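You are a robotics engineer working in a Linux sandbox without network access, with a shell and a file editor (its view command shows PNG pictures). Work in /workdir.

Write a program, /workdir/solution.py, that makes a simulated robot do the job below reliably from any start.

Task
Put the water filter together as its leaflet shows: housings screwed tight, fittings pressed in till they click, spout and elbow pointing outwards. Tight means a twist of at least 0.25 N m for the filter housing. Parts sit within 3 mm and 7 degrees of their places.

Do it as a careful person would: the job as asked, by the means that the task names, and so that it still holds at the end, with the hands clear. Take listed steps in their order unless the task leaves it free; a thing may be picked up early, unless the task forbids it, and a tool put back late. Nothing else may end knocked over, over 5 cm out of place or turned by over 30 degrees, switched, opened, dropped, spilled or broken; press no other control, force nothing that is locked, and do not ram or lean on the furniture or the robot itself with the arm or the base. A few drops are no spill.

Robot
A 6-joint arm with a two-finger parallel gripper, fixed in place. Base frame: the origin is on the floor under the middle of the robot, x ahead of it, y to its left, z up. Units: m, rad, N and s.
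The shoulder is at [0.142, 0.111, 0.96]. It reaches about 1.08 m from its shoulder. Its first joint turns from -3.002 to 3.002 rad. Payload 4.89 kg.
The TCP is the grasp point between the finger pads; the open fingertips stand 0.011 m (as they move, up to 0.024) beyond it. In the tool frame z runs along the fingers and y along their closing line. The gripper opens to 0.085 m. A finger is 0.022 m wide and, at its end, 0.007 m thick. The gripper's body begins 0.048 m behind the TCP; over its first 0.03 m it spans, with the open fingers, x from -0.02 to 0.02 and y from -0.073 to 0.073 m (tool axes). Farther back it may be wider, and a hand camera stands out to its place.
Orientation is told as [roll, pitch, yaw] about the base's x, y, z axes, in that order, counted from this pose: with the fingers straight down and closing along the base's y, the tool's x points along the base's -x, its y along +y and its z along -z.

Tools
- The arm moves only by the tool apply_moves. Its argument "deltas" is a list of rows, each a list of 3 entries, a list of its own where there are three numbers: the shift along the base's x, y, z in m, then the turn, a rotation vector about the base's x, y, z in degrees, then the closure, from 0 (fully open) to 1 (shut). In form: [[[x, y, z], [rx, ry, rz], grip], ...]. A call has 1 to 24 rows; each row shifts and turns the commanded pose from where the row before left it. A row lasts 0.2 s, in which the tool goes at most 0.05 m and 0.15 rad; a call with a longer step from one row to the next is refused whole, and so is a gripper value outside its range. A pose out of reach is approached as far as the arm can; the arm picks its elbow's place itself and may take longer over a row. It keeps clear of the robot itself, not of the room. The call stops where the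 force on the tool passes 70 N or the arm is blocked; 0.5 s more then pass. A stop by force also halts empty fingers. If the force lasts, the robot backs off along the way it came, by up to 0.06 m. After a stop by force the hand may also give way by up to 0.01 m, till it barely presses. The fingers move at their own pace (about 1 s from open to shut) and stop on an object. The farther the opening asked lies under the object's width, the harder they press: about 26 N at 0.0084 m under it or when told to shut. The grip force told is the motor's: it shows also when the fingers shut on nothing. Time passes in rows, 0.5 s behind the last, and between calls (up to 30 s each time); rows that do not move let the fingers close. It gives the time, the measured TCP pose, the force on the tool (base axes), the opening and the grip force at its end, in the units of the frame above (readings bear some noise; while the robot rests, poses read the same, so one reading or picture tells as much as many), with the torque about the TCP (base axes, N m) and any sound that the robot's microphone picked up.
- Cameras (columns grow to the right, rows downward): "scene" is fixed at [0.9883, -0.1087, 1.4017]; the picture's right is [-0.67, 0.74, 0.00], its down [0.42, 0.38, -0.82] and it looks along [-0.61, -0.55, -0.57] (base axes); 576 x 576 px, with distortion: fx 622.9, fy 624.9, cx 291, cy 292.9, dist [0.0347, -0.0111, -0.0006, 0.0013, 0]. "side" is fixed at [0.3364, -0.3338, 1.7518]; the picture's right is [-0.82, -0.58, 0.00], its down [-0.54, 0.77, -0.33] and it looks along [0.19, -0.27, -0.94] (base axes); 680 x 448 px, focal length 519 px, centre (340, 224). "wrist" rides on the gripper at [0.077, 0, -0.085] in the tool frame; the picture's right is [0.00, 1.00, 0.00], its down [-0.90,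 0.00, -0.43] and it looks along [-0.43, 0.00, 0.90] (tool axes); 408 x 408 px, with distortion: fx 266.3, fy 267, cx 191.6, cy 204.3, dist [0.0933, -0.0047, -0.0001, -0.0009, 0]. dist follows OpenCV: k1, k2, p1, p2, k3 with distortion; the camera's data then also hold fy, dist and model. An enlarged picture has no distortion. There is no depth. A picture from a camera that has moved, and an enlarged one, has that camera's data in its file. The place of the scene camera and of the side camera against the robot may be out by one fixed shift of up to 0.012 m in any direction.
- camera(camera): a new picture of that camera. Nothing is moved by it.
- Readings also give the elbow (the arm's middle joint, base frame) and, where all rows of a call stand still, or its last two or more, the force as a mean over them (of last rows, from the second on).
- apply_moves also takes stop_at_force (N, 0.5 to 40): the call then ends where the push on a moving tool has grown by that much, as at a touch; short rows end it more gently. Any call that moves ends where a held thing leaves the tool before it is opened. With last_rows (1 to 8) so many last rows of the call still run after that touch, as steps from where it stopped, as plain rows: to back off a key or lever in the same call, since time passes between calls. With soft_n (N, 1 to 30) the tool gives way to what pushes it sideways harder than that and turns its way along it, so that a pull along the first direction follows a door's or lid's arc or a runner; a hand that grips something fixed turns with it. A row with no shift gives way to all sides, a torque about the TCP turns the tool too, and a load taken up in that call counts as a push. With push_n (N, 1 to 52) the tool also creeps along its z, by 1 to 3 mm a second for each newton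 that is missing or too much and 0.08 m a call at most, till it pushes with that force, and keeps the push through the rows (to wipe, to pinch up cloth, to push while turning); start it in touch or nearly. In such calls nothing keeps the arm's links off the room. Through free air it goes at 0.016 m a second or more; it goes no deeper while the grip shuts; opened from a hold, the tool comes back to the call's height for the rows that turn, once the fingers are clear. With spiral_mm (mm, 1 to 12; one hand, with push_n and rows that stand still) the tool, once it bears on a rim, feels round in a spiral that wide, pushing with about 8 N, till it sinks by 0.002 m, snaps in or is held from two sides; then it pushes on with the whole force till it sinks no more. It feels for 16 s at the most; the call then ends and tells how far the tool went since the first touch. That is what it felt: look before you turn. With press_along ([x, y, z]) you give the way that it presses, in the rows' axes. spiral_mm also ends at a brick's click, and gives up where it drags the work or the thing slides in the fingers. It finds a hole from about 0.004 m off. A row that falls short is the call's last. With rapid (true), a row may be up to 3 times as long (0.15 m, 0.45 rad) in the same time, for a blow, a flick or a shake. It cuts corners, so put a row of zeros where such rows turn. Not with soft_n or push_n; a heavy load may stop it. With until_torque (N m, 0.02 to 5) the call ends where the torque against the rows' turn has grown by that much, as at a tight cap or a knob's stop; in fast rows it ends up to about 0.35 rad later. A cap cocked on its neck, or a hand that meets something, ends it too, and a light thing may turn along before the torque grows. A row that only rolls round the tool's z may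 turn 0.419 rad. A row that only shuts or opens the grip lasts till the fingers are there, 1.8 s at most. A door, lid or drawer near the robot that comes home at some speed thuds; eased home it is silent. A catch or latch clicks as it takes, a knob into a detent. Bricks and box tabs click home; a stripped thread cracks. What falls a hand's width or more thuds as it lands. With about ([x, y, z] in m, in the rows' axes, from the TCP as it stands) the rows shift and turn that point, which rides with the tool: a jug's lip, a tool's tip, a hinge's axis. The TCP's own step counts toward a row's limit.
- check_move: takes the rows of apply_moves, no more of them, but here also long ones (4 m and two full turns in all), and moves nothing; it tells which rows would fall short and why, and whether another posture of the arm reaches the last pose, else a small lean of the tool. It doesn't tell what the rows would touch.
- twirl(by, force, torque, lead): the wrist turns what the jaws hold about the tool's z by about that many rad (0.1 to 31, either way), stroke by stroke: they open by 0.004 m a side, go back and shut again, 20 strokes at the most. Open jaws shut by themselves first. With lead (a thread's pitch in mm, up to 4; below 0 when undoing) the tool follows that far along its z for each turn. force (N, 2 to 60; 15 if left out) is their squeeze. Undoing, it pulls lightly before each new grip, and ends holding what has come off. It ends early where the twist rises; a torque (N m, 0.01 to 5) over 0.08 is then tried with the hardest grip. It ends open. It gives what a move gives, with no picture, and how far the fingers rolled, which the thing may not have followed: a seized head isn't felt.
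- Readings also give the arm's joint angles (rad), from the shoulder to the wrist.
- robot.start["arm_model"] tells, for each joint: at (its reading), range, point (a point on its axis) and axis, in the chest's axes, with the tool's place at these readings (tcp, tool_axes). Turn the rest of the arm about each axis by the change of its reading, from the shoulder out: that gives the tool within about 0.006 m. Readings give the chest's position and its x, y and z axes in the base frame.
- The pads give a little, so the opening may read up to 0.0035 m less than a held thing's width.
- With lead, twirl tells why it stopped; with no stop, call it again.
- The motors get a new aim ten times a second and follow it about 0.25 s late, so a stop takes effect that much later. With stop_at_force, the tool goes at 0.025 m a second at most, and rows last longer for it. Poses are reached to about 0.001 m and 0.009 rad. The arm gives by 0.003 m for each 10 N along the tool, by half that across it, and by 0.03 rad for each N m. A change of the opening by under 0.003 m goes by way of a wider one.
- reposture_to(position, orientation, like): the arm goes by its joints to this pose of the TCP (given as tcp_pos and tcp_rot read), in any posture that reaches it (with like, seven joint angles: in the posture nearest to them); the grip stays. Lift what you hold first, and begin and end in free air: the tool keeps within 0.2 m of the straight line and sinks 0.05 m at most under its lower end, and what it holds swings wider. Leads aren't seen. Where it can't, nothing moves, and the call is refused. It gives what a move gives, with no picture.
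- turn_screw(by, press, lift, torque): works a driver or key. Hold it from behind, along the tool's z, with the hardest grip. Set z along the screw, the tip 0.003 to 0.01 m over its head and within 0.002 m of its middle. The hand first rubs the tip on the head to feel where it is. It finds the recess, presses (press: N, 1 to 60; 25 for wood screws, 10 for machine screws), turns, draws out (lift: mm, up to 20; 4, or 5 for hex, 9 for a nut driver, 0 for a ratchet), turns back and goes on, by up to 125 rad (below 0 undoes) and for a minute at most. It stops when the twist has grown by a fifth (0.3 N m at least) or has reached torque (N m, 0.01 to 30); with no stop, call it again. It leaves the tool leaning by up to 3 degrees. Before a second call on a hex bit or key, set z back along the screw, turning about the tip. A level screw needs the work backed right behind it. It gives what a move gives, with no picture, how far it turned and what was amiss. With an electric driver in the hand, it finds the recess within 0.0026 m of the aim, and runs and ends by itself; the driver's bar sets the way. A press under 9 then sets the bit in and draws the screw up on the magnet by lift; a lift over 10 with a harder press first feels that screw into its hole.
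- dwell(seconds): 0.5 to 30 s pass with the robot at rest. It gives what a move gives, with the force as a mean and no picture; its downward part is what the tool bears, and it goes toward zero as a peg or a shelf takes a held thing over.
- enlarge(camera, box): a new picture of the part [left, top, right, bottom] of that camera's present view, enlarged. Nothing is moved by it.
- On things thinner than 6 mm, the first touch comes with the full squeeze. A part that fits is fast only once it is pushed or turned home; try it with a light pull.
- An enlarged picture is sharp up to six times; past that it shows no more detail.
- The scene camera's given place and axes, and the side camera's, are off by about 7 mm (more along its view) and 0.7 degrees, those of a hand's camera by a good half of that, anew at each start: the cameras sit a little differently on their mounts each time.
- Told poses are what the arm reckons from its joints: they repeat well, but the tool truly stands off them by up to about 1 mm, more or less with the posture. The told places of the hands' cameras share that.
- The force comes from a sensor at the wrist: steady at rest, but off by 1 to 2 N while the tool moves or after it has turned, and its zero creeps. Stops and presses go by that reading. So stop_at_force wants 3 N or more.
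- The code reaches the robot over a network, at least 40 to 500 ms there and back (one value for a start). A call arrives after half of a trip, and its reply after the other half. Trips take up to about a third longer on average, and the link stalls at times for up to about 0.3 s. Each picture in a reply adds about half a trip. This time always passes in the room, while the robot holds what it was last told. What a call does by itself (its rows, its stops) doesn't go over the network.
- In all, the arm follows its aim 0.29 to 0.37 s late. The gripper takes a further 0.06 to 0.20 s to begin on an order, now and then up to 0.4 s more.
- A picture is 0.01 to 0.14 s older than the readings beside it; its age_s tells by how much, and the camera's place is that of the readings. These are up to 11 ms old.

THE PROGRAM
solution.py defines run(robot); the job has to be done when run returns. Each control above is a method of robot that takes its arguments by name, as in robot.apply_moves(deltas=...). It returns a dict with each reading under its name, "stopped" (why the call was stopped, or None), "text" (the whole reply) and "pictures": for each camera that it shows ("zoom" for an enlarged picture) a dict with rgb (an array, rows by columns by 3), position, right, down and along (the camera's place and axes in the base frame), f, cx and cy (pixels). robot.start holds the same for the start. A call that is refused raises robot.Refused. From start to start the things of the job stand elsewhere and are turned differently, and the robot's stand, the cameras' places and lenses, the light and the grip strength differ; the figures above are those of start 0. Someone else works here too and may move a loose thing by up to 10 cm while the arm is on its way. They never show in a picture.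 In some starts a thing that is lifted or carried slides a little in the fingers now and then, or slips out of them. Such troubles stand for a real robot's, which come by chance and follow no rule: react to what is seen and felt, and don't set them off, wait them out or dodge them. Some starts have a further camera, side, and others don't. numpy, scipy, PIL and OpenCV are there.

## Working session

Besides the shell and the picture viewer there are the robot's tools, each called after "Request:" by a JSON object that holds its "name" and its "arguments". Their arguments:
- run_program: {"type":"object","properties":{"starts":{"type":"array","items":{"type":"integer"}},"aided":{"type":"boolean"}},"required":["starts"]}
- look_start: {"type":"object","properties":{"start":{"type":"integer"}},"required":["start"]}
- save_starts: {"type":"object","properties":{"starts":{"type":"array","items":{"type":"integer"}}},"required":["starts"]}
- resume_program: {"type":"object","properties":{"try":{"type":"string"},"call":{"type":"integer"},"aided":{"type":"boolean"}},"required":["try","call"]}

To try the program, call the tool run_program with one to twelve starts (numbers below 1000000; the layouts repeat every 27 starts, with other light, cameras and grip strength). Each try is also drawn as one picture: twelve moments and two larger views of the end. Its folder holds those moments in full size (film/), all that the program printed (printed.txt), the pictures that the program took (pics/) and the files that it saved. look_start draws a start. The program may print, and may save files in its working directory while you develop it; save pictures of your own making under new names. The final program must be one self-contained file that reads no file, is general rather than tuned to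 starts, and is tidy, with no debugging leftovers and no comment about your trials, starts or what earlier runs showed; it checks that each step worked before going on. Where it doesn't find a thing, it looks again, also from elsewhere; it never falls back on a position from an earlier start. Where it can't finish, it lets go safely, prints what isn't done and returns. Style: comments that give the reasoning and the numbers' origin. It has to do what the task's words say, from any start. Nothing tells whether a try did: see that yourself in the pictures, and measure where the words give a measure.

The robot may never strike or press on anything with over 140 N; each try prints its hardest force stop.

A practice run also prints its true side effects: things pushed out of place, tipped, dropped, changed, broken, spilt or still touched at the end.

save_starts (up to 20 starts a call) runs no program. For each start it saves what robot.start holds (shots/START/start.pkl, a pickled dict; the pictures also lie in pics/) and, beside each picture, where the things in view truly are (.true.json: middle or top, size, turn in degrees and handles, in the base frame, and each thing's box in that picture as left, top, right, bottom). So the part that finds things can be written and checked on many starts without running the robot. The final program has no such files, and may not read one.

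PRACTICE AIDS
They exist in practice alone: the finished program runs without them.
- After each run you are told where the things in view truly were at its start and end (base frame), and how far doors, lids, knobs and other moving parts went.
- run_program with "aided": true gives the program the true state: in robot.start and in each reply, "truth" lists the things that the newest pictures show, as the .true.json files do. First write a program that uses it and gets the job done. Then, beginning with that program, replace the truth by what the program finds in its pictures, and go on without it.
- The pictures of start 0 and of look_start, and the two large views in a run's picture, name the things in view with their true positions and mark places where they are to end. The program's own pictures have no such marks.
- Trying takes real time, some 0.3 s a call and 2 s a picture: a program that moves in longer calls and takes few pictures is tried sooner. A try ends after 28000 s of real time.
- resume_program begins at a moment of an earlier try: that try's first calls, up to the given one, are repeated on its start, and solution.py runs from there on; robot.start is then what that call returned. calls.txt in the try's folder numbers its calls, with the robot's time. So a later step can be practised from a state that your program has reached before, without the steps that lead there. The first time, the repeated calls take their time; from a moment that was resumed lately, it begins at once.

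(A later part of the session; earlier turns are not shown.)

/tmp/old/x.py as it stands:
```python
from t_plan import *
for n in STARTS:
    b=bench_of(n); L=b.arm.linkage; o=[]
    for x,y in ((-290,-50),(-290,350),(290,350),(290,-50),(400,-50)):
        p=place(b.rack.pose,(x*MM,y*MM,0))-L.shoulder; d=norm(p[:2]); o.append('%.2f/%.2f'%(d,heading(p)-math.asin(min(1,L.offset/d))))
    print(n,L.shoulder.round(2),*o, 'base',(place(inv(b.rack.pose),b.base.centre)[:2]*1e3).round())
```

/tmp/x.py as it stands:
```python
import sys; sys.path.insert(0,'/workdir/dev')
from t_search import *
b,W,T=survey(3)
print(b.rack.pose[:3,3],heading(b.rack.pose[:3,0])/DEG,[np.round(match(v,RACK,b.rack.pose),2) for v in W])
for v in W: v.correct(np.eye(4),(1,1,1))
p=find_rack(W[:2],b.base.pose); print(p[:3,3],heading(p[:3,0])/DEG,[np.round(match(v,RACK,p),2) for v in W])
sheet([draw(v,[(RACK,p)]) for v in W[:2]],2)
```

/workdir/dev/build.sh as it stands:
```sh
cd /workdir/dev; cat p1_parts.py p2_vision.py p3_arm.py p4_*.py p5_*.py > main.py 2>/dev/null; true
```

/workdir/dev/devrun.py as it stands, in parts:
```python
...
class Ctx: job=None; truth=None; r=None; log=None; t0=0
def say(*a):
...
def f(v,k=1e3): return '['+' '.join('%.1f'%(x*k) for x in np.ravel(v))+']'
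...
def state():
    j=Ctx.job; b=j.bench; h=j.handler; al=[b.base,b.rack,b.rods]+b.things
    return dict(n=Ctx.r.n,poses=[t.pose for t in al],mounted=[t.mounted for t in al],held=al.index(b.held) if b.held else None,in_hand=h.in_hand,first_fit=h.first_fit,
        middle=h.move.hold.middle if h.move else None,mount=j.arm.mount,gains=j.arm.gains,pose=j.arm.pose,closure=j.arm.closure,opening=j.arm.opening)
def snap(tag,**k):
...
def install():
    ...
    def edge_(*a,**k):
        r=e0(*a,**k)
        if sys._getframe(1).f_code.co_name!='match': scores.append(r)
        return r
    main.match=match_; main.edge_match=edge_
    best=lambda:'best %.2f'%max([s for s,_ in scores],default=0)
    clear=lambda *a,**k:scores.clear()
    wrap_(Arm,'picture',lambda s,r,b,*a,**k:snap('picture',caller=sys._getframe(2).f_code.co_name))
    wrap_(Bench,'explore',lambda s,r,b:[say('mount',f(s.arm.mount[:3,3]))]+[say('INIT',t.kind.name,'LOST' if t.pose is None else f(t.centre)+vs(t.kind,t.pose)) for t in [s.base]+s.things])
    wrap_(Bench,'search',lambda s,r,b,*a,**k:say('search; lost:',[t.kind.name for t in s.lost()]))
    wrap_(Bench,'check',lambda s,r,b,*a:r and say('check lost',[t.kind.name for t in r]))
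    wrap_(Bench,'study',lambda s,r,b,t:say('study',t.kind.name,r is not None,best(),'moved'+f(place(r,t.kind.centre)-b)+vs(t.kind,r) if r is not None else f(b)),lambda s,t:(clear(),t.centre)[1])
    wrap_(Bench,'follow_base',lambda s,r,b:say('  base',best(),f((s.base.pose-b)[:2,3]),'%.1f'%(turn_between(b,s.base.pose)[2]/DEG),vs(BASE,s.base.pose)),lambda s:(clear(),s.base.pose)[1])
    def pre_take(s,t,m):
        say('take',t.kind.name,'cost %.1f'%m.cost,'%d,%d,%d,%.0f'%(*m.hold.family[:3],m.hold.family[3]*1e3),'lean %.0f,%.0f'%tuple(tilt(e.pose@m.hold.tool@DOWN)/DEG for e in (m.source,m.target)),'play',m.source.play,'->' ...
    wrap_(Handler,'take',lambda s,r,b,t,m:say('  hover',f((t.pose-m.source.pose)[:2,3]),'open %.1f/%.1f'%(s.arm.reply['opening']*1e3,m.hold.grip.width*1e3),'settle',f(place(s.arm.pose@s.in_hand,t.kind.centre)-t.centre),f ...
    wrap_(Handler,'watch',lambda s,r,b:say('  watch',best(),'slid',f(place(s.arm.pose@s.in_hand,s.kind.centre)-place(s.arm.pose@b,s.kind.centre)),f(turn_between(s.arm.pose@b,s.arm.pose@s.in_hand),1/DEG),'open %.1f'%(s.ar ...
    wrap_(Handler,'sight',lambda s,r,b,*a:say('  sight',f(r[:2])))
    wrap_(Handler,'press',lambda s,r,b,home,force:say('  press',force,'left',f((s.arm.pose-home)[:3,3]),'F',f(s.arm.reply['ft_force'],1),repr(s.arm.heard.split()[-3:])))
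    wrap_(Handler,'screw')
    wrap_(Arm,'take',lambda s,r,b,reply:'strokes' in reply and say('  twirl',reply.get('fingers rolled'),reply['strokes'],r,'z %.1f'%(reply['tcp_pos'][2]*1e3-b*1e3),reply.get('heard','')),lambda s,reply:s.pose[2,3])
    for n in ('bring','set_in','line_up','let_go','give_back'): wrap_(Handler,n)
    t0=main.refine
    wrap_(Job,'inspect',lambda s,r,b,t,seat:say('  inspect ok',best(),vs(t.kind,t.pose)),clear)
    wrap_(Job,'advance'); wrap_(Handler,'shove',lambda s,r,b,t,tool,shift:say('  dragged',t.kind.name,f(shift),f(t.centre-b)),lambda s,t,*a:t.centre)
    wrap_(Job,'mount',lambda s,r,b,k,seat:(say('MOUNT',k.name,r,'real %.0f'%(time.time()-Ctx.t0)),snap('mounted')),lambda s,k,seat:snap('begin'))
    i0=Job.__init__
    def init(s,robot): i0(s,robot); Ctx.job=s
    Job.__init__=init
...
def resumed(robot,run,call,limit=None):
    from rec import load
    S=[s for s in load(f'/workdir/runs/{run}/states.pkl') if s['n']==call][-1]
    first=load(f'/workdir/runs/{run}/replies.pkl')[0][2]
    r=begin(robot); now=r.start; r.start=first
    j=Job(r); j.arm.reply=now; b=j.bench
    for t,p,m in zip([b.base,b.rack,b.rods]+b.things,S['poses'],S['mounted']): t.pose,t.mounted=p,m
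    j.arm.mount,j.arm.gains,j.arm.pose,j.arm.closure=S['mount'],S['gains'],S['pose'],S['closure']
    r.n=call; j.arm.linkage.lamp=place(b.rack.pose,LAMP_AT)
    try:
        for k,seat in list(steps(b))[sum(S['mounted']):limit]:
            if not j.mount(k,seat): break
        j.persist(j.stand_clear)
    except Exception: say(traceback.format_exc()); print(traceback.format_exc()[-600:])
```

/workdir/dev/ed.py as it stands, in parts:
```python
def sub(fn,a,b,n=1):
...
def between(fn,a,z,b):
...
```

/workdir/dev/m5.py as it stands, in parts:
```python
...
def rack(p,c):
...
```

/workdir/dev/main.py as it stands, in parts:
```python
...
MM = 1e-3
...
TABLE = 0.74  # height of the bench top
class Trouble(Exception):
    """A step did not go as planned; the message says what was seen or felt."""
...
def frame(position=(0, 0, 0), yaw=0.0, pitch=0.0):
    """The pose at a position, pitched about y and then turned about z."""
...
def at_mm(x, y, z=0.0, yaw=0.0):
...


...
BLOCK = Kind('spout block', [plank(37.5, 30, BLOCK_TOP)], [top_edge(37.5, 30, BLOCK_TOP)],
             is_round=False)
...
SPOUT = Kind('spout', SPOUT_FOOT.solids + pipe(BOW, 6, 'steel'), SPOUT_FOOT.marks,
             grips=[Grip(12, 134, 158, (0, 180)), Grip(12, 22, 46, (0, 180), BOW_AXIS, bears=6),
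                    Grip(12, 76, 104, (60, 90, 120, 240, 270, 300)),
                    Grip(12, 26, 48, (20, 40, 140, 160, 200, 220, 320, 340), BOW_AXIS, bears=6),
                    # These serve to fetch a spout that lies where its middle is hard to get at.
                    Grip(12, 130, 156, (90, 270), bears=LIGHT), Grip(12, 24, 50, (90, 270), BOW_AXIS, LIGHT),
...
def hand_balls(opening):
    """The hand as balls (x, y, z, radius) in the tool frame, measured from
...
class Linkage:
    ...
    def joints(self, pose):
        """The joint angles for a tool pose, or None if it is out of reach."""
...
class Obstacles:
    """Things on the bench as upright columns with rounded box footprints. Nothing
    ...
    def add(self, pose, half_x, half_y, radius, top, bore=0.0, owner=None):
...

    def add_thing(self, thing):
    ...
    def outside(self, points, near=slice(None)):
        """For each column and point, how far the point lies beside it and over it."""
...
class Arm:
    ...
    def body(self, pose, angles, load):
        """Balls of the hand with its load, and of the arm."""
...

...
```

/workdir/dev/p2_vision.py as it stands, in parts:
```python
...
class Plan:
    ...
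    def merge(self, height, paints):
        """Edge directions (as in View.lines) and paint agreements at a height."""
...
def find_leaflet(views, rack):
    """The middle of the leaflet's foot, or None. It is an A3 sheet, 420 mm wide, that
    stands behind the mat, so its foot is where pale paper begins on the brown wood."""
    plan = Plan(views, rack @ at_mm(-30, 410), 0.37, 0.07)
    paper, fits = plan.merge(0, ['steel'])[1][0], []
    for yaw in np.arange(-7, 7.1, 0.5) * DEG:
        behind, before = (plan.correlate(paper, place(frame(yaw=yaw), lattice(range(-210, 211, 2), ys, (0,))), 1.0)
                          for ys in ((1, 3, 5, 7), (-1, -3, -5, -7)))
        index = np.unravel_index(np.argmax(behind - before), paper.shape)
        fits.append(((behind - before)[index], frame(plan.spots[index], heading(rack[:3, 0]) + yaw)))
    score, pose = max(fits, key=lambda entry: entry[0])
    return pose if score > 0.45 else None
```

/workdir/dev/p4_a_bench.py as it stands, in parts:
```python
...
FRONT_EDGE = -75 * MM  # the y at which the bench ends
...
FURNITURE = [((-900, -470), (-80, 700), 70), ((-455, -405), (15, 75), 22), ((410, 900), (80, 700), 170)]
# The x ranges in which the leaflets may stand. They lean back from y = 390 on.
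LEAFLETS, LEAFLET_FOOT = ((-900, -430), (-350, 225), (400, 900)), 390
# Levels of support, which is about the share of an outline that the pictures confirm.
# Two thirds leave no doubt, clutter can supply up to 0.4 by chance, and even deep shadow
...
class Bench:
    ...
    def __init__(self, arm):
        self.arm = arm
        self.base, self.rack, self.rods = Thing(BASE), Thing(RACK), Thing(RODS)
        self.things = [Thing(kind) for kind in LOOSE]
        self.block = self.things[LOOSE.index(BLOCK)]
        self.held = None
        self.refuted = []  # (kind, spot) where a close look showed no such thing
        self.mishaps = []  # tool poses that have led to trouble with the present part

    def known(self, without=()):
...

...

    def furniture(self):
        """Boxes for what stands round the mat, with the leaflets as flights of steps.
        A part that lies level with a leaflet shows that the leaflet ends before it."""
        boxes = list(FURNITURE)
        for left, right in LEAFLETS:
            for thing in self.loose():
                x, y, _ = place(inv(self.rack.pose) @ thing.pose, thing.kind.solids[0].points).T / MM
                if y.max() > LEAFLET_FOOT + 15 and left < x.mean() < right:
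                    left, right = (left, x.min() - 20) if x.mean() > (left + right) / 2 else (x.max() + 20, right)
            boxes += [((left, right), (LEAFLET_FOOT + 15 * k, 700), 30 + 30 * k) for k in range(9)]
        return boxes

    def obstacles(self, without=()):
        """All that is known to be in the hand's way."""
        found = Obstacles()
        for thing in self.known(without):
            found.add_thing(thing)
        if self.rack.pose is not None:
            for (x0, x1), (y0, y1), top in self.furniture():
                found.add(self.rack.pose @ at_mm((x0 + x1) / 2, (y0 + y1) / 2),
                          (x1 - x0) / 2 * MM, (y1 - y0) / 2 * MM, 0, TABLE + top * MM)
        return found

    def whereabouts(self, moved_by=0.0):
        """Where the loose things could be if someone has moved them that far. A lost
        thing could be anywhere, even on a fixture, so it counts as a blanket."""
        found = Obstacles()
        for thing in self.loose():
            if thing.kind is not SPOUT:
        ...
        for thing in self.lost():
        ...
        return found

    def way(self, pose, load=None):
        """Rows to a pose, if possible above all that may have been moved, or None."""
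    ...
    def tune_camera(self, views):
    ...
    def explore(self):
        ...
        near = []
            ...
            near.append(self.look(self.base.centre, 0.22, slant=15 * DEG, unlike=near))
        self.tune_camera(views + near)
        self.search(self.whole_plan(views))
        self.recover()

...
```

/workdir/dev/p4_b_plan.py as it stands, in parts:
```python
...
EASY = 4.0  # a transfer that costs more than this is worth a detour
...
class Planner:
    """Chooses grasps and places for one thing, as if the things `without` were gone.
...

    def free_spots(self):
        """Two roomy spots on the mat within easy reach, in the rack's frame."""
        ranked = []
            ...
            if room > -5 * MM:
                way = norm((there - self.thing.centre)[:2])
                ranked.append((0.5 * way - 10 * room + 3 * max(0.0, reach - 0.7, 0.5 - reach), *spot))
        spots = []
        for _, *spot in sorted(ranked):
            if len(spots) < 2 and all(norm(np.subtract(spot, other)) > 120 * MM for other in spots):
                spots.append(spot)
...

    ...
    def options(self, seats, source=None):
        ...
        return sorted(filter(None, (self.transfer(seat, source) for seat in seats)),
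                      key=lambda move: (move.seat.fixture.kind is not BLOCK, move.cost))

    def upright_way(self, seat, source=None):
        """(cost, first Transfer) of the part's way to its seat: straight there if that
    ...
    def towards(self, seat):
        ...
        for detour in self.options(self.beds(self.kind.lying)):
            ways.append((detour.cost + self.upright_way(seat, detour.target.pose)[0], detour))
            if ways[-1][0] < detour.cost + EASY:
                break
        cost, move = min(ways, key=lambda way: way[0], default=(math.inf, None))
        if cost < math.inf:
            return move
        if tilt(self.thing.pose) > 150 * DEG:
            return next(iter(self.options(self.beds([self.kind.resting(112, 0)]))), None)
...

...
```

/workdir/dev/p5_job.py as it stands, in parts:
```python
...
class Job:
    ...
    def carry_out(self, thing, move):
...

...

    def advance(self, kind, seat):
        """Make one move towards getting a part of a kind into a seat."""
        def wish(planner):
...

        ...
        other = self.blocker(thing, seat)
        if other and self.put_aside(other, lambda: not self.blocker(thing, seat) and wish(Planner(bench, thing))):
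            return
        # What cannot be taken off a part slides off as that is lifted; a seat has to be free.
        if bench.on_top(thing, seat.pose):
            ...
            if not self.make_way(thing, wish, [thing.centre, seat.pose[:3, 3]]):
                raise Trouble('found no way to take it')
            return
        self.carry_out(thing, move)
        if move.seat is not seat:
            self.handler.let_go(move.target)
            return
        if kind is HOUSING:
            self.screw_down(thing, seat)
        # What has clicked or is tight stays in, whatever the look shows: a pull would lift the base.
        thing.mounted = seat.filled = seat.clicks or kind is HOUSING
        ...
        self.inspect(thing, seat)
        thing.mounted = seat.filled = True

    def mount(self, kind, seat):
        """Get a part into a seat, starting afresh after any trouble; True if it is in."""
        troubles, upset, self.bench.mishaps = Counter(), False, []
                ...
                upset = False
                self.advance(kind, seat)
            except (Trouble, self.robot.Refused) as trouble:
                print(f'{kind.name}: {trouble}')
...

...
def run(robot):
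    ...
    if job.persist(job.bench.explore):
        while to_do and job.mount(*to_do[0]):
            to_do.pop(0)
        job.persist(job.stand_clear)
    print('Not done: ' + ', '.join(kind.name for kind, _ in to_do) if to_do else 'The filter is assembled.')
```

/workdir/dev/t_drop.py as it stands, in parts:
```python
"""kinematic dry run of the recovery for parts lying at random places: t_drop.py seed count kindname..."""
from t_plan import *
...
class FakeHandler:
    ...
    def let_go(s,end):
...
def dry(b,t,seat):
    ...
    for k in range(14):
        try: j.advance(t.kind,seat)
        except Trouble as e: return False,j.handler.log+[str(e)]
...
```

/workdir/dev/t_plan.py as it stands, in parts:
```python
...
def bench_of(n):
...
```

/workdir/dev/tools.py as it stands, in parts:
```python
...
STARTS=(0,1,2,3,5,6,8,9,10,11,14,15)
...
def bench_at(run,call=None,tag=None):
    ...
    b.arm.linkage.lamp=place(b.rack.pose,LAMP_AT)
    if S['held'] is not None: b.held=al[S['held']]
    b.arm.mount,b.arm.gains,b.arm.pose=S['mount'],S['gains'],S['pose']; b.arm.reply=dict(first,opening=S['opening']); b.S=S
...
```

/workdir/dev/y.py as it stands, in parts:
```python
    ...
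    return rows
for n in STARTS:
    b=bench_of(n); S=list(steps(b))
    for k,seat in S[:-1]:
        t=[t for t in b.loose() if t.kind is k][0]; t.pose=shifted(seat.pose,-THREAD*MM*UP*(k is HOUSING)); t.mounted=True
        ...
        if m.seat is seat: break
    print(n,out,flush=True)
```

View /workdir/m.png

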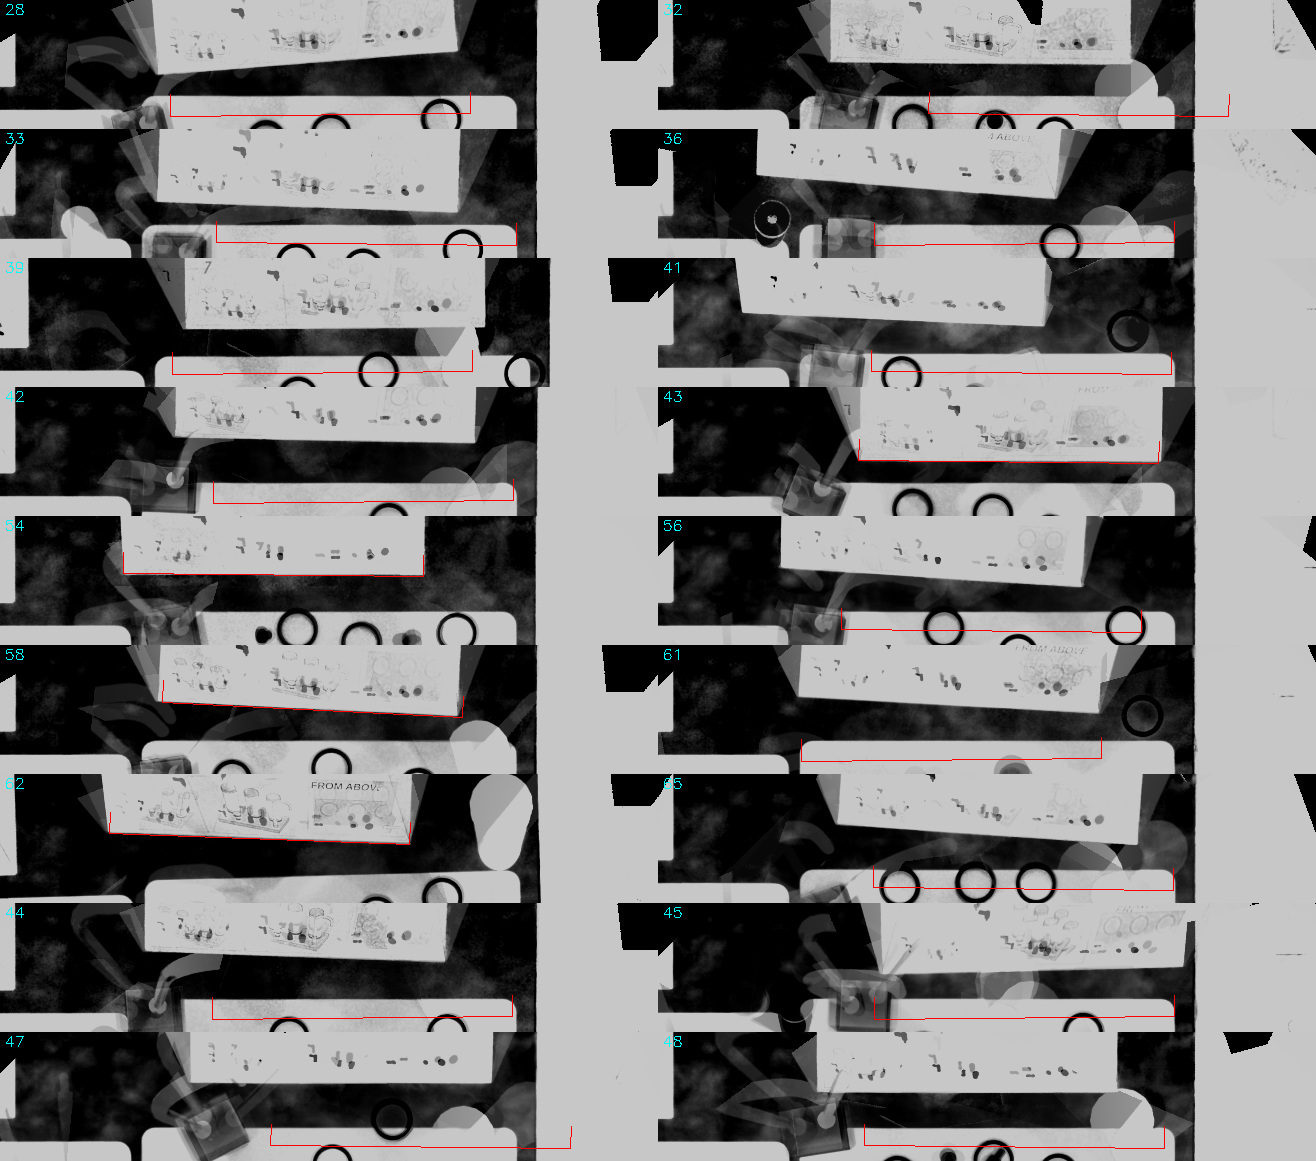

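```bash
cd /workdir/dev; python - <<'E'
from ed import *
sub('p2_vision.py',"""    paper, fits = plan.merge(0, ['steel'])[1][0], []
""","""    paper, fits = plan.merge(0, ['steel'])[1][0] - 0.5, []  # beyond the plan it is 0: neither
""")
sub('p2_vision.py',"score > 0.45 else None","score > 0.6 else None")
between('p4_a_bench.py',"""# The x ranges in which the leaflets may stand.""","""# Levels of support""","""# The x ranges in which the leaflets may stand, this job's in the middle, and the least
# y of their feet. They lean back at 56 degrees.
LEAFLETS, LEAFLET_FOOT = ((-900, -430), (-350, 280), (400, 900)), 385
""")
between('p4_a_bench.py',"""    def furniture(self):
""","""    def whereabouts(""","""    def furniture(self):
        \"\"\"(pose, x range, y range, top) of boxes for what stands round the mat. A leaflet
        is a flight of steps, and this job's takes up its whole range if it was not made out.\"\"\"
        sheets = [(self.rack.pose @ at_mm(0, LEAFLET_FOOT), xs) for xs in LEAFLETS]
        if self.leaflet is not None:
            sheets[1] = (self.leaflet @ at_mm(0, -2), (-218, 218))
        depths = (0, 4, 10, 18, 28, 40, 55, 70, 90, 110, 135, 165)
        return [(self.rack.pose, *box) for box in FURNITURE] + [
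            (pose, xs, (near, 300), 1.6 * far) for pose, xs in sheets for near, far in zip(depths, depths[1:])]

    def obstacles(self, without=()):
        \"\"\"All that is known to be in the hand's way.\"\"\"
        found = Obstacles()
        for thing in self.known(without):
            found.add_thing(thing)
        if self.rack.pose is not None:
            for pose, (x0, x1), (y0, y1), top in self.furniture():
                found.add(pose @ at_mm((x0 + x1) / 2, (y0 + y1) / 2),
                          (x1 - x0) / 2 * MM, (y1 - y0) / 2 * MM, 0, TABLE + top * MM)
        return found

""")
sub('p4_a_bench.py',"""        self.held = None
        self.refuted""","""        self.held, self.leaflet = None, None
        self.refuted""")
sub('p4_a_bench.py',"""        self.tune_camera(views + near)
""","""        self.tune_camera(views + near)
        self.leaflet = find_leaflet(views, self.rack.pose)
""")
sub('p4_b_plan.py',"""    def free_spots(self):
        \"\"\"Two roomy spots on the mat within easy reach, in the rack's frame.\"\"\"""","""    def climb(self, move):
        \"\"\"The cost of how high a Transfer has to go for the arm to pass over things. The
        higher a part is carried, the farther it bounces if it slips.\"\"\"
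        linkage, hand = self.arm.linkage, hand_balls(move.hold.grip.width)[::3]
        ends = [linkage.joints(end.pose @ move.hold.tool) for end in (move.source, move.target)]
        balls = np.vstack([balls for angles in np.linspace(*ends, 9)
                           for balls in self.arm.body(linkage.pose(angles), angles, hand)])
        out, over = self.obstacles.outside(balls)
        return 10 * np.where(out < balls[:, 3] + 15 * MM, balls[:, 3] - over, 0).max()

    def free_spots(self):
        \"\"\"Three roomy spots on the mat, within easy reach and away from the bench's edge,
        in the rack's frame.\"\"\"""")
sub('p4_b_plan.py',"""                way = norm((there - self.thing.centre)[:2])
                ranked.append((0.5 * way - 10 * room + 3 * max(0.0, reach - 0.7, 0.5 - reach), *spot))""",
"""                way, edge = norm((there - self.thing.centre)[:2]), max(0.0, FRONT_EDGE + 0.22 - spot[1])
                ranked.append((0.7 * way + 2 * edge - 10 * room + 3 * max(0.0, reach - 0.7, 0.5 - reach), *spot))""")
sub('p4_b_plan.py',"if len(spots) < 2 and","if len(spots) < 3 and")
sub('p4_b_plan.py',"key=lambda move: (move.seat.fixture.kind is not BLOCK, move.cost))","key=lambda move: (move.seat.fixture.kind is not BLOCK, move.cost + self.climb(move)))")
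sub('p4_b_plan.py',"""            ways.append((detour.cost + self.upright_way(seat, detour.target.pose)[0], detour))
            if ways[-1][0] < detour.cost + EASY:
                break
        cost, move = min(ways, key=lambda way: way[0], default=(math.inf, None))
        if cost < math.inf:
            return move
""","""            cost, onward = self.upright_way(seat, detour.target.pose)
            if onward:
                ways.append((detour.cost + self.climb(detour) + cost + self.climb(onward), detour))
            if cost < EASY or len(ways) == 12:
                break
        if ways:
            return min(ways, key=lambda way: way[0])[1]
""")
sub('p5_job.py',"""    def advance(self, kind, seat):
        \"\"\"Make one move towards getting a part of a kind into a seat.\"\"\"""","""    def advance(self, kind, seat, hold_back):
        \"\"\"Make one move towards getting a part of a kind into a seat. With `hold_back` the
        last move, into the seat, is left out. True if there is nothing more to do.\"\"\"""")
sub('p5_job.py',"""wish(Planner(bench, thing))):
            return
""","""wish(Planner(bench, thing))):
            return False
""")
sub('p5_job.py',"""                raise Trouble('found no way to take it')
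            return
        self.carry_out(thing, move)
        if move.seat is not seat:
            self.handler.let_go(move.target)
            return
""","""                raise Trouble('found no way to take it')
            return False
        if hold_back and move.seat is seat:
            return True
        self.carry_out(thing, move)
        if move.seat is not seat:
            self.handler.let_go(move.target)
            return False
""")
sub('p5_job.py',"""        thing.mounted = seat.filled = True

    def mount(self, kind, seat):""","""        thing.mounted = seat.filled = True
        return True

    def mount(self, kind, seat, hold_back=False):""")
sub('p5_job.py',"""                self.advance(kind, seat)
""","""                if self.advance(kind, seat, hold_back):
                    break
""")
sub('p5_job.py',"""        while to_do and job.mount(*to_do[0]):
            to_do.pop(0)
""","""        while to_do:
            if to_do[0][0] is SPOUT:  # the elbow is stood up before the tall spout is in the way
                job.mount(*to_do[1], hold_back=True)
            if not job.mount(*to_do[0]):
                break
            to_do.pop(0)
""")
sub('t_drop.py',"j.advance(t.kind,seat)","j.advance(t.kind,seat,False)")
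sub('devrun.py',"lambda s,r,b,k,seat:(say('MOUNT',k.name,r,'real %.0f'%(time.time()-Ctx.t0)),snap('mounted')),lambda s,k,seat:snap('begin'))","lambda s,r,b,k,seat,**kw:(say('MOUNT',k.name,r,kw or '','real %.0f'%(time.time()-Ctx.t0)),snap('mounted')),lambda s,k,seat,**kw:snap('begin'))")
sub('devrun.py',"mount=j.arm.mount,gains","leaflet=b.leaflet,mount=j.arm.mount,gains")
sub('devrun.py',"    r.n=call;","    b.leaflet=S.get('leaflet'); r.n=call;")
sub('devrun.py',"[say('mount',f(s.arm.mount[:3,3]))]","[say('mount',f(s.arm.mount[:3,3]),'leaflet',s.leaflet is not None and f((inv(s.rack.pose)@s.leaflet)[:2,3]))]")
sub('tools.py',"    if S['held'] is not None: b.held","    b.leaflet=S.get('leaflet')\n    if S['held'] is not None: b.held")
s=open('y.py').read().replace("for k,seat in S[:-1]:","for k,seat in S[:-2]:").replace("for n in STARTS:","for n in STARTS[int(sys.argv[1]):16:2]:").replace("    b=bench_of(n);","    T=time.time(); b=bench_of(n);").replace("print(n,out,","print(n,'%ds'%(time.time()-T),out,")
open('y.py','w').write(s)
E
sh build.sh; export OMP_NUM_THREADS=1; (python y.py 0 > d1.txt 2>&1 &); python x.py; python y.py 1 > d2.txt 2>&1; sleep 5; cat d1.txt d2.txt | sort -n | cut -c1-200
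```

```text
0 8s  | [-244  106]>[250 230] z211 ymin106 turn79 n26 | [250 230]>[150   6] z59 ymin6 turn149 n24 | [150   6]>[ 50 214] z209 ymin6 turn134 n29
1 5s  | [-98 -49]>[210 150] z104 ymin-49 turn148 n35 | [210 150]>[152  -7] z119 ymin-7 turn104 n22 | [152  -7]>[-129  126] z120 ymin-7 turn58 n15
2 2s  | [204 239]>[163  -4] z269 ymin-4 turn90 n32 | [163  -4]>[-118  120] z107 ymin-4 turn150 n27
3 9s  | [-141  -47]>[-210   90] z59 ymin-47 turn143 n33 | [-210   90]>[ 2 -8] z224 ymin-8 turn129 n31 | [ 2 -8]>[121 174] z227 ymin-8 turn76 n24
4 3s  | [-150  -52]>[164  -2] z89 ymin-52 turn154 n27 | [164  -2]>[-118  120] z141 ymin-2 turn165 n31
6 2s  | [-243   40]>[60 -2] z119 ymin-2 turn151 n29 | [60 -2]>[-158  121] z107 ymin-2 turn164 n28
7 6s  | [-280  137]>[-190  130] z72 ymin130 turn143 n26 | [-190  130]>[50 -8] z149 ymin-8 turn94 n24 | [50 -8]>[-99 112] z108 ymin-8 turn79 n17
8 6s  | [150 105]>[170 270] z102 ymin105 turn160 n29 | [170 270]>[149   4] z74 ymin4 turn169 n29 | [149   4]>[ 95 195] z220 ymin4 turn147 n40
10 1s  | [ 18 285]>[102   8] z239 ymin8 turn157 n36 | [102   8]>[-125  100] z108 ymin8 turn78 n17
11 2s  | [128  48]>[112  -2] z134 ymin-2 turn91 n22 | [112  -2]>[-103  131] z107 ymin-2 turn161 n28
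12 5s  | [-150   50]>[-190  110] z43 ymin50 turn42 n12 | [-190  110]>[102  -8] z119 ymin-8 turn139 n27 | [102  -8]>[-99 117] z113 ymin-8 turn75 n17
13 4s  | [ 10 -49]>[230 150] z118 ymin-49 turn100 n42 | [230 150]>[148   2] z104 ymin2 turn94 n22 | [148   2]>[-108  132] z118 ymin2 turn13 n14
14 5s  | [ 97 -49]>[210 150] z59 ymin-49 turn62 n14 | [210 150]>[148   2] z119 ymin2 turn94 n23 | [148   2]>[109 116] z92 ymin2 turn121 n23
15 2s  | [216 123]>[250 270] z30 ymin123 turn36 n7 | [250 270]>[156   8] z89 ymin8 turn120 n24 | [156   8]>[-96 108] z109 ymin8 turn94 n19
16 6s  | [-73 -46]>[210 150] z134 ymin-46 turn158 n35 | [210 150]>[148   2] z119 ymin2 turn91 n21 | [148   2]>[-118  117] z118 ymin2 turn16 n14
27 6s  | [-244  106]>[250 230] z211 ymin106 turn79 n26 | [250 230]>[150   6] z59 ymin6 turn149 n24 | [150   6]>[ 51 213] z209 ymin6 turn134 n29
```

View /workdir/m.png

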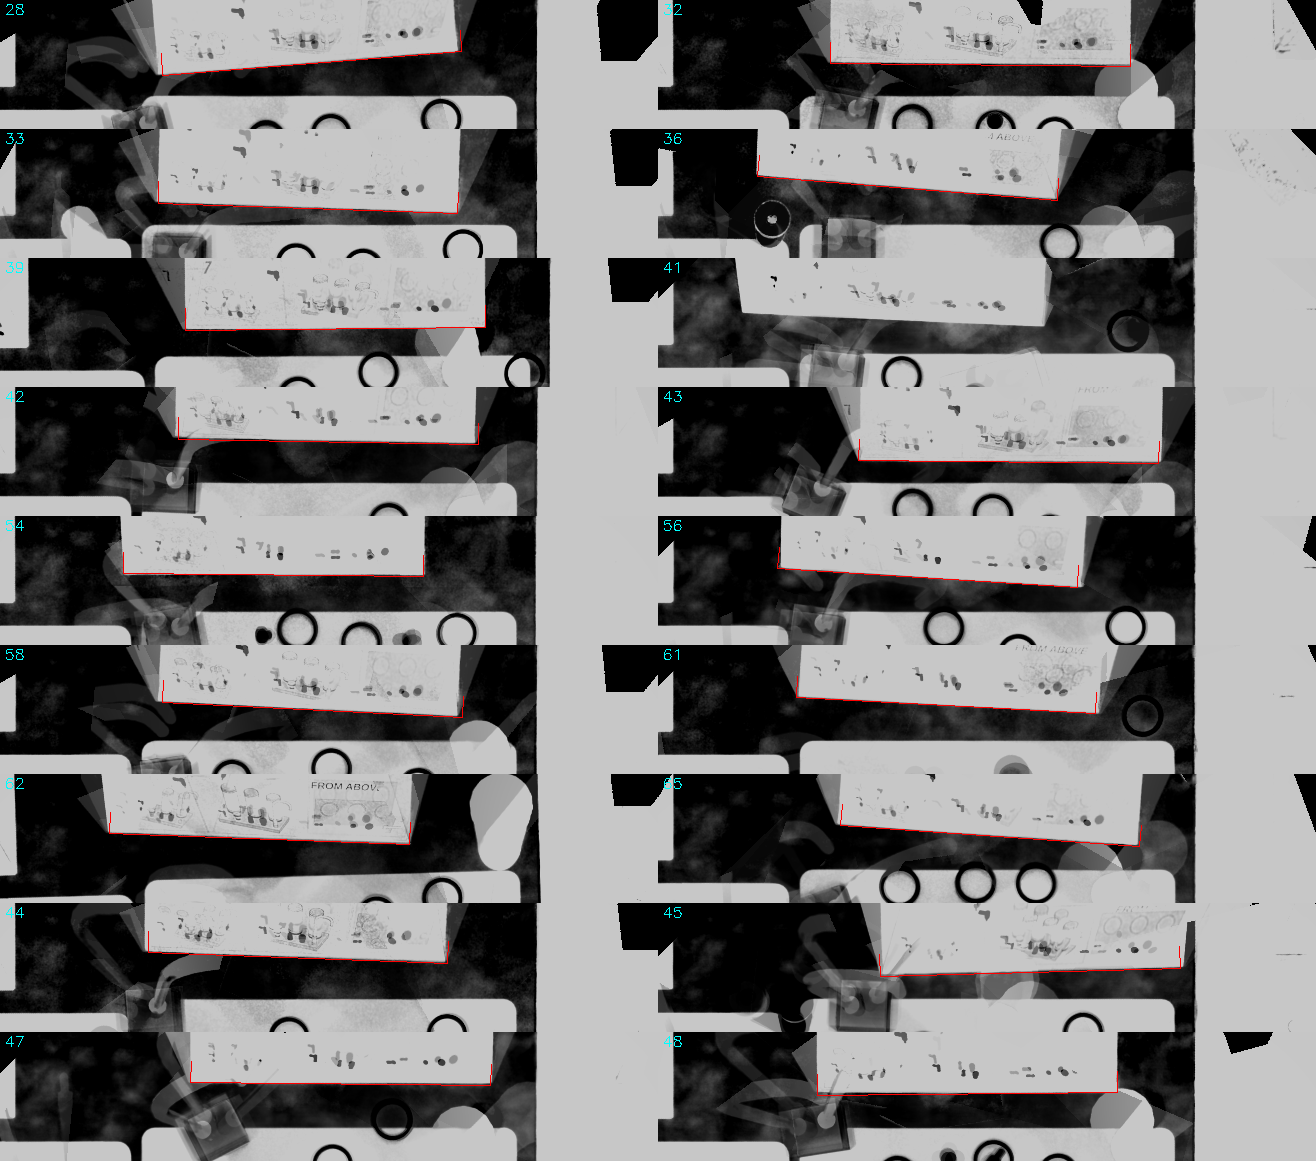

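```bash
cd /workdir/dev; ls; wc -l p*.py main.py; grep -n "def find_leaflet" -A70 p2_vision.py
```

```text
__pycache__
build.sh
cal0.npy
cal010.pkl
d1.txt
d2.txt
devrun.py
ed.py
fitshape.py
foot.pkl
lg.sh
lib0.py
m1.py
m2.py
m3.py
m4.py
m5.py
main.py
main_old.py
meas.py
p1_parts.py
p2_vision.py
p3_arm.py
p4_a_bench.py
p4_b_plan.py
p4_c_hand.py
p5_job.py
rec.py
scene0.pkl
scene1.pkl
scene10.pkl
scene11.pkl
scene14.pkl
scene15.pkl
scene2.pkl
scene3.pkl
scene5.pkl
scene6.pkl
scene8.pkl
scene9.pkl
scenes.pkl
spout.pkl
t_cal.py
t_calls.py
t_cand.py
t_drop.py
t_foot.py
t_map.py
t_pics.py
t_plan.py
t_pr.py
t_probe.py
t_probe2.py
t_probe3.py
t_probe4.py
t_replay.py
t_scene.py
t_search.py
t_seeds.py
t_show.py
t_sp.py
t_spout.py
t_study.py
t_sum.sh
t_top.py
t_track.py
t_watch.py
t_why.py
tools.py
x.py
y.py
   321 p1_parts.py
   524 p2_vision.py
   398 p3_arm.py
   476 p4_a_bench.py
   384 p4_b_plan.py
   287 p4_c_hand.py
   208 p5_job.py
  2598 main.py
  5196 total
513:def find_leaflet(views, rack):
514-    """The middle of the leaflet's foot, or None. It is an A3 sheet, 420 mm wide, that
515-    stands behind the mat, so its foot is where pale paper begins on the brown wood."""
516-    plan = Plan(views, rack @ at_mm(-30, 410), 0.37, 0.07)
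517-    paper, fits = plan.merge(0, ['steel'])[1][0] - 0.5, []  # beyond the plan it is 0: neither
518-    for yaw in np.arange(-7, 7.1, 0.5) * DEG:
519-        behind, before = (plan.correlate(paper, place(frame(yaw=yaw), lattice(range(-210, 211, 2), ys, (0,))), 1.0)
520-                          for ys in ((1, 3, 5, 7), (-1, -3, -5, -7)))
521-        index = np.unravel_index(np.argmax(behind - before), paper.shape)
522-        fits.append(((behind - before)[index], frame(plan.spots[index], heading(rack[:3, 0]) + yaw)))
523-    score, pose = max(fits, key=lambda entry: entry[0])
524-    return pose if score > 0.6 else None
```

```bash
cd /workdir/dev; cat x.py; echo ------; cat y.py; echo -----; cat tools.py
```

```text
from tools import *
import main
runs='028_start28 028_start32 028_start33 028_start36 028_start39 028_start41 028_start42 029_start43 029_start54 029_start56 029_start58 030_start61 030_start62 030_start65 033_start44 033_start45 033_start47 033_start48'.split()
ims=[]; data=[]
for run in runs:
    SS=load(f'/workdir/runs/{run}/states.pkl'); S=[s for s in SS if s['tag']=='picture' and not np.allclose(s['mount'],np.eye(4))][0]
    b=bench_at(run,S['n']); V=mosaics(run,1,S['n']-1,S)
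    P=Plan(V,b.rack.pose@at_mm(0,410),.46,.09,.0014); acc=0;W=1e-6
    pap=P.merge(0,['steel'])[1][0]
    im=np.ascontiguousarray(np.dstack([(pap*200).astype(np.uint8)]*3)[::-1]); h,w=im.shape[:2]
    p=find_leaflet(V,b.rack.pose)
    if p is not None:
        q=place(inv(b.rack.pose)@p,np.array([(-.21,.03,0),(-.21,0,0),(.21,0,0),(.21,.03,0)]))*1e3
        cv2.polylines(im,[np.column_stack([w/2+q[:,0]/1.4,h/2-(q[:,1]-410)/1.4]).round().astype(np.int32)],False,(255,0,0))
    cv2.putText(im,run[-2:],(4,14),0,.5,(0,255,255)); ims.append(im)
sheet(ims,2)
------
from t_drop import *
def level(b,start,goal,load,ob,wary):
    b.arm.pose=start; rows=b.arm.route(goal,ob,load,wary)
    return rows
for n in STARTS[int(sys.argv[1]):16:2]:
    T=time.time(); b=bench_of(n); S=list(steps(b))
    for k,seat in S[:-2]:
        t=[t for t in b.loose() if t.kind is k][0]; t.pose=shifted(seat.pose,-THREAD*MM*UP*(k is HOUSING)); t.mounted=True
    kind,seat=S[-1]; t=[t for t in b.loose() if t.kind is kind][0]; out=''; R=inv(b.rack.pose)
    for k in range(3):
        m=Planner(b,t).towards(seat)
        if not m: out+=' NONE'; break
        b.held=t; ih=inv(m.hold.tool); load=np.vstack([hand_balls(m.hold.grip.width),moved_balls(ih,kind.balls)])
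        start=shifted(m.source.pose@m.hold.tool,.02*UP); goal=shifted(m.target.pose@m.hold.tool,m.seat.stations[0]*UP)
        b.arm.pose=start; rows=b.way(goal,load); C=np.array([place(R,place(r@ih,kind.centre)) for r in rows])*1e3
        out+=' | %s>%s z%.0f ymin%.0f turn%.0f n%d'%(C[0,:2].round().astype(int),C[-1,:2].round().astype(int),C[:,2].max(),C[:,1].min(),norm(turn_between(start,goal))/DEG,len(rows))
        b.held=None; t.pose=m.target.pose
        if m.seat is seat: break
    print(n,'%ds'%(time.time()-T),out,flush=True)
-----
import sys,pickle,json,time; sys.path.insert(0,'/workdir/dev')
from main import *
from rec import load
RACKS={0:(.396,-.487,180),1:(.382,.498,270),3:(.444,-.442,180),4:(.385,.501,270),5:(.394,.442,270),6:(.447,-.438,180),7:(.389,-.444,180),8:(.406,.458,268),9:(.374,-.229,225),10:(.448,-.489,180),11:(.498,-.44,180),12:(.394,.469,270),13:(.397,.507,270),14:(.455,-.505,180),15:(.488,.45,270),16:(.392,.504,270)}
def views_of(run,mount=np.eye(4),gains=(1,1,1)):
    out=[]; opening=.085
    for name,k,r in load(f'/workdir/runs/{run}/replies.pkl'):
        if 'opening' in r: opening=round(r['opening'],3)
        if name=='enlarge' and k['camera']=='wrist':
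            v=View(r['pictures']['zoom'],mount,gains); v.tool=v.told@inv(CAMERA); v.hand=[(s,v.tool) for s in hand_solids(opening)]; v.truth=r.get('truth'); out.append(v)
    return out
def sheet(ims,cols,fn='/workdir/m.png',scale=1):
    ims=[np.dstack([np.clip(i*255,0,255).astype(np.uint8)]*3) if i.ndim==2 else i for i in ims]
    h=max(i.shape[0] for i in ims); w=max(i.shape[1] for i in ims); rows=-(-len(ims)//cols); W=np.zeros((h*rows,w*cols,3),np.uint8)
    for i,im in enumerate(ims): W[h*(i//cols):h*(i//cols)+im.shape[0],w*(i%cols):w*(i%cols)+im.shape[1]]=im
    if scale!=1: W=cv2.resize(W,None,fx=scale,fy=scale,interpolation=cv2.INTER_AREA)
    cv2.imwrite(fn,W[...,::-1])
def draw(v,items,scale=1,others=(),crop=None):
    im=cv2.resize(v.rgb,None,fx=scale,fy=scale,interpolation=cv2.INTER_CUBIC)
    for kind,pose in items:
        for u in (v.project(outline(v,kind,pose,others)[0])+.5)*scale-.5:
            cv2.circle(im,(int(u[0]*16),int(u[1]*16)),10,(255,0,255),-1,cv2.LINE_AA,4)
    return im
class Replay:
    """feeds recorded replies; raises StopIteration at the end"""
    class Refused(Exception): pass
    def __init__(s,run):
        s.log=load(f'/workdir/runs/{run}/replies.pkl'); s.start=s.log[0][2]; s.i=1
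    def __getattr__(s,name):
        def call(**k):
            s.last=(name,k)
            if s.i>=len(s.log): raise StopIteration(name,k)
            n,kk,r=s.log[s.i]; s.i+=1
            assert n==name,(s.i,n,name)
            return r
        return call
KINDS={k.name:k for k in list(CARTRIDGES.values())+[SEAL,BUNG,METER,STOPPER,VALVE,ELBOW,SPOUT,BASE]}
KINDS.update({'housing seal':SEAL,'cartridge bung':BUNG,'filter housing':HOUSING})
STARTS=(0,1,2,3,5,6,8,9,10,11,14,15)
def calibrated(n):
    mount,g,base=pickle.load(open('/workdir/dev/cal010.pkl','rb'))[n]
    V=views_of(f'010_start{n}',mount,g)
    T=load(f'/workdir/runs/010_start{n}/replies.pkl')[0][2]['truth']
    return V,base,T
def zooms(V,c):
    return [v for v in V if v.f>400 and norm(v.project(np.array(c))-v.size/2)<60]
def bench_at(run,call=None,tag=None):
    S=[s for s in load(f'/workdir/runs/{run}/states.pkl') if (call is None or s['n']<=call) and (tag is None or s['tag']==tag)][-1]
    with open(f'/workdir/runs/{run}/replies.pkl','rb') as f: first=pickle.load(f)[2]
    class R: start=first
    b=Bench(Arm(R())); b.surveyed=True; al=[b.base,b.rack,b.rods]+b.things
    for t,p,m in zip(al,S['poses'],S['mounted']): t.pose,t.mounted=p,m
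    b.arm.linkage.lamp=place(b.rack.pose,LAMP_AT)
    b.leaflet=S.get('leaflet')
    if S['held'] is not None: b.held=al[S['held']]
    b.arm.mount,b.arm.gains,b.arm.pose=S['mount'],S['gains'],S['pose']; b.arm.reply=dict(first,opening=S['opening']); b.S=S
    return b
def view_at(run,call,cache={}):
    if run not in cache: cache[run]=(load(f'/workdir/runs/{run}/replies.pkl'),load(f'/workdir/runs/{run}/states.pkl'))
    L,SS=cache[run]; S=[s for s in SS if s['n']==call and s['tag']=='picture'][0]
    v=View(L[call][2]['pictures']['zoom'],S['mount'],S['gains']); v.hand=[(s,S['pose']) for s in hand_solids(S['opening'])]; v.S=S; v.truth=L[call][2].get('truth')
    return v
def mosaics(run,lo,hi,S1=None):
    L=load(f'/workdir/runs/{run}/replies.pkl'); SS=load(f'/workdir/runs/{run}/states.pkl'); V=[]
    for S in SS:
        if S['tag']=='picture' and lo<=S['n']<=hi and all(L[S['n']-k][0]=='enlarge' for k in range(4)):
            C=S1 or S; v=View(mosaic([L[S['n']-k][2]['pictures']['zoom'] for k in (3,2,1,0)]),C['mount'],C['gains']); v.hand=[(s,S['pose']) for s in hand_solids(S['opening'])]; v.n=S['n']; V.append(v)
    return V
```

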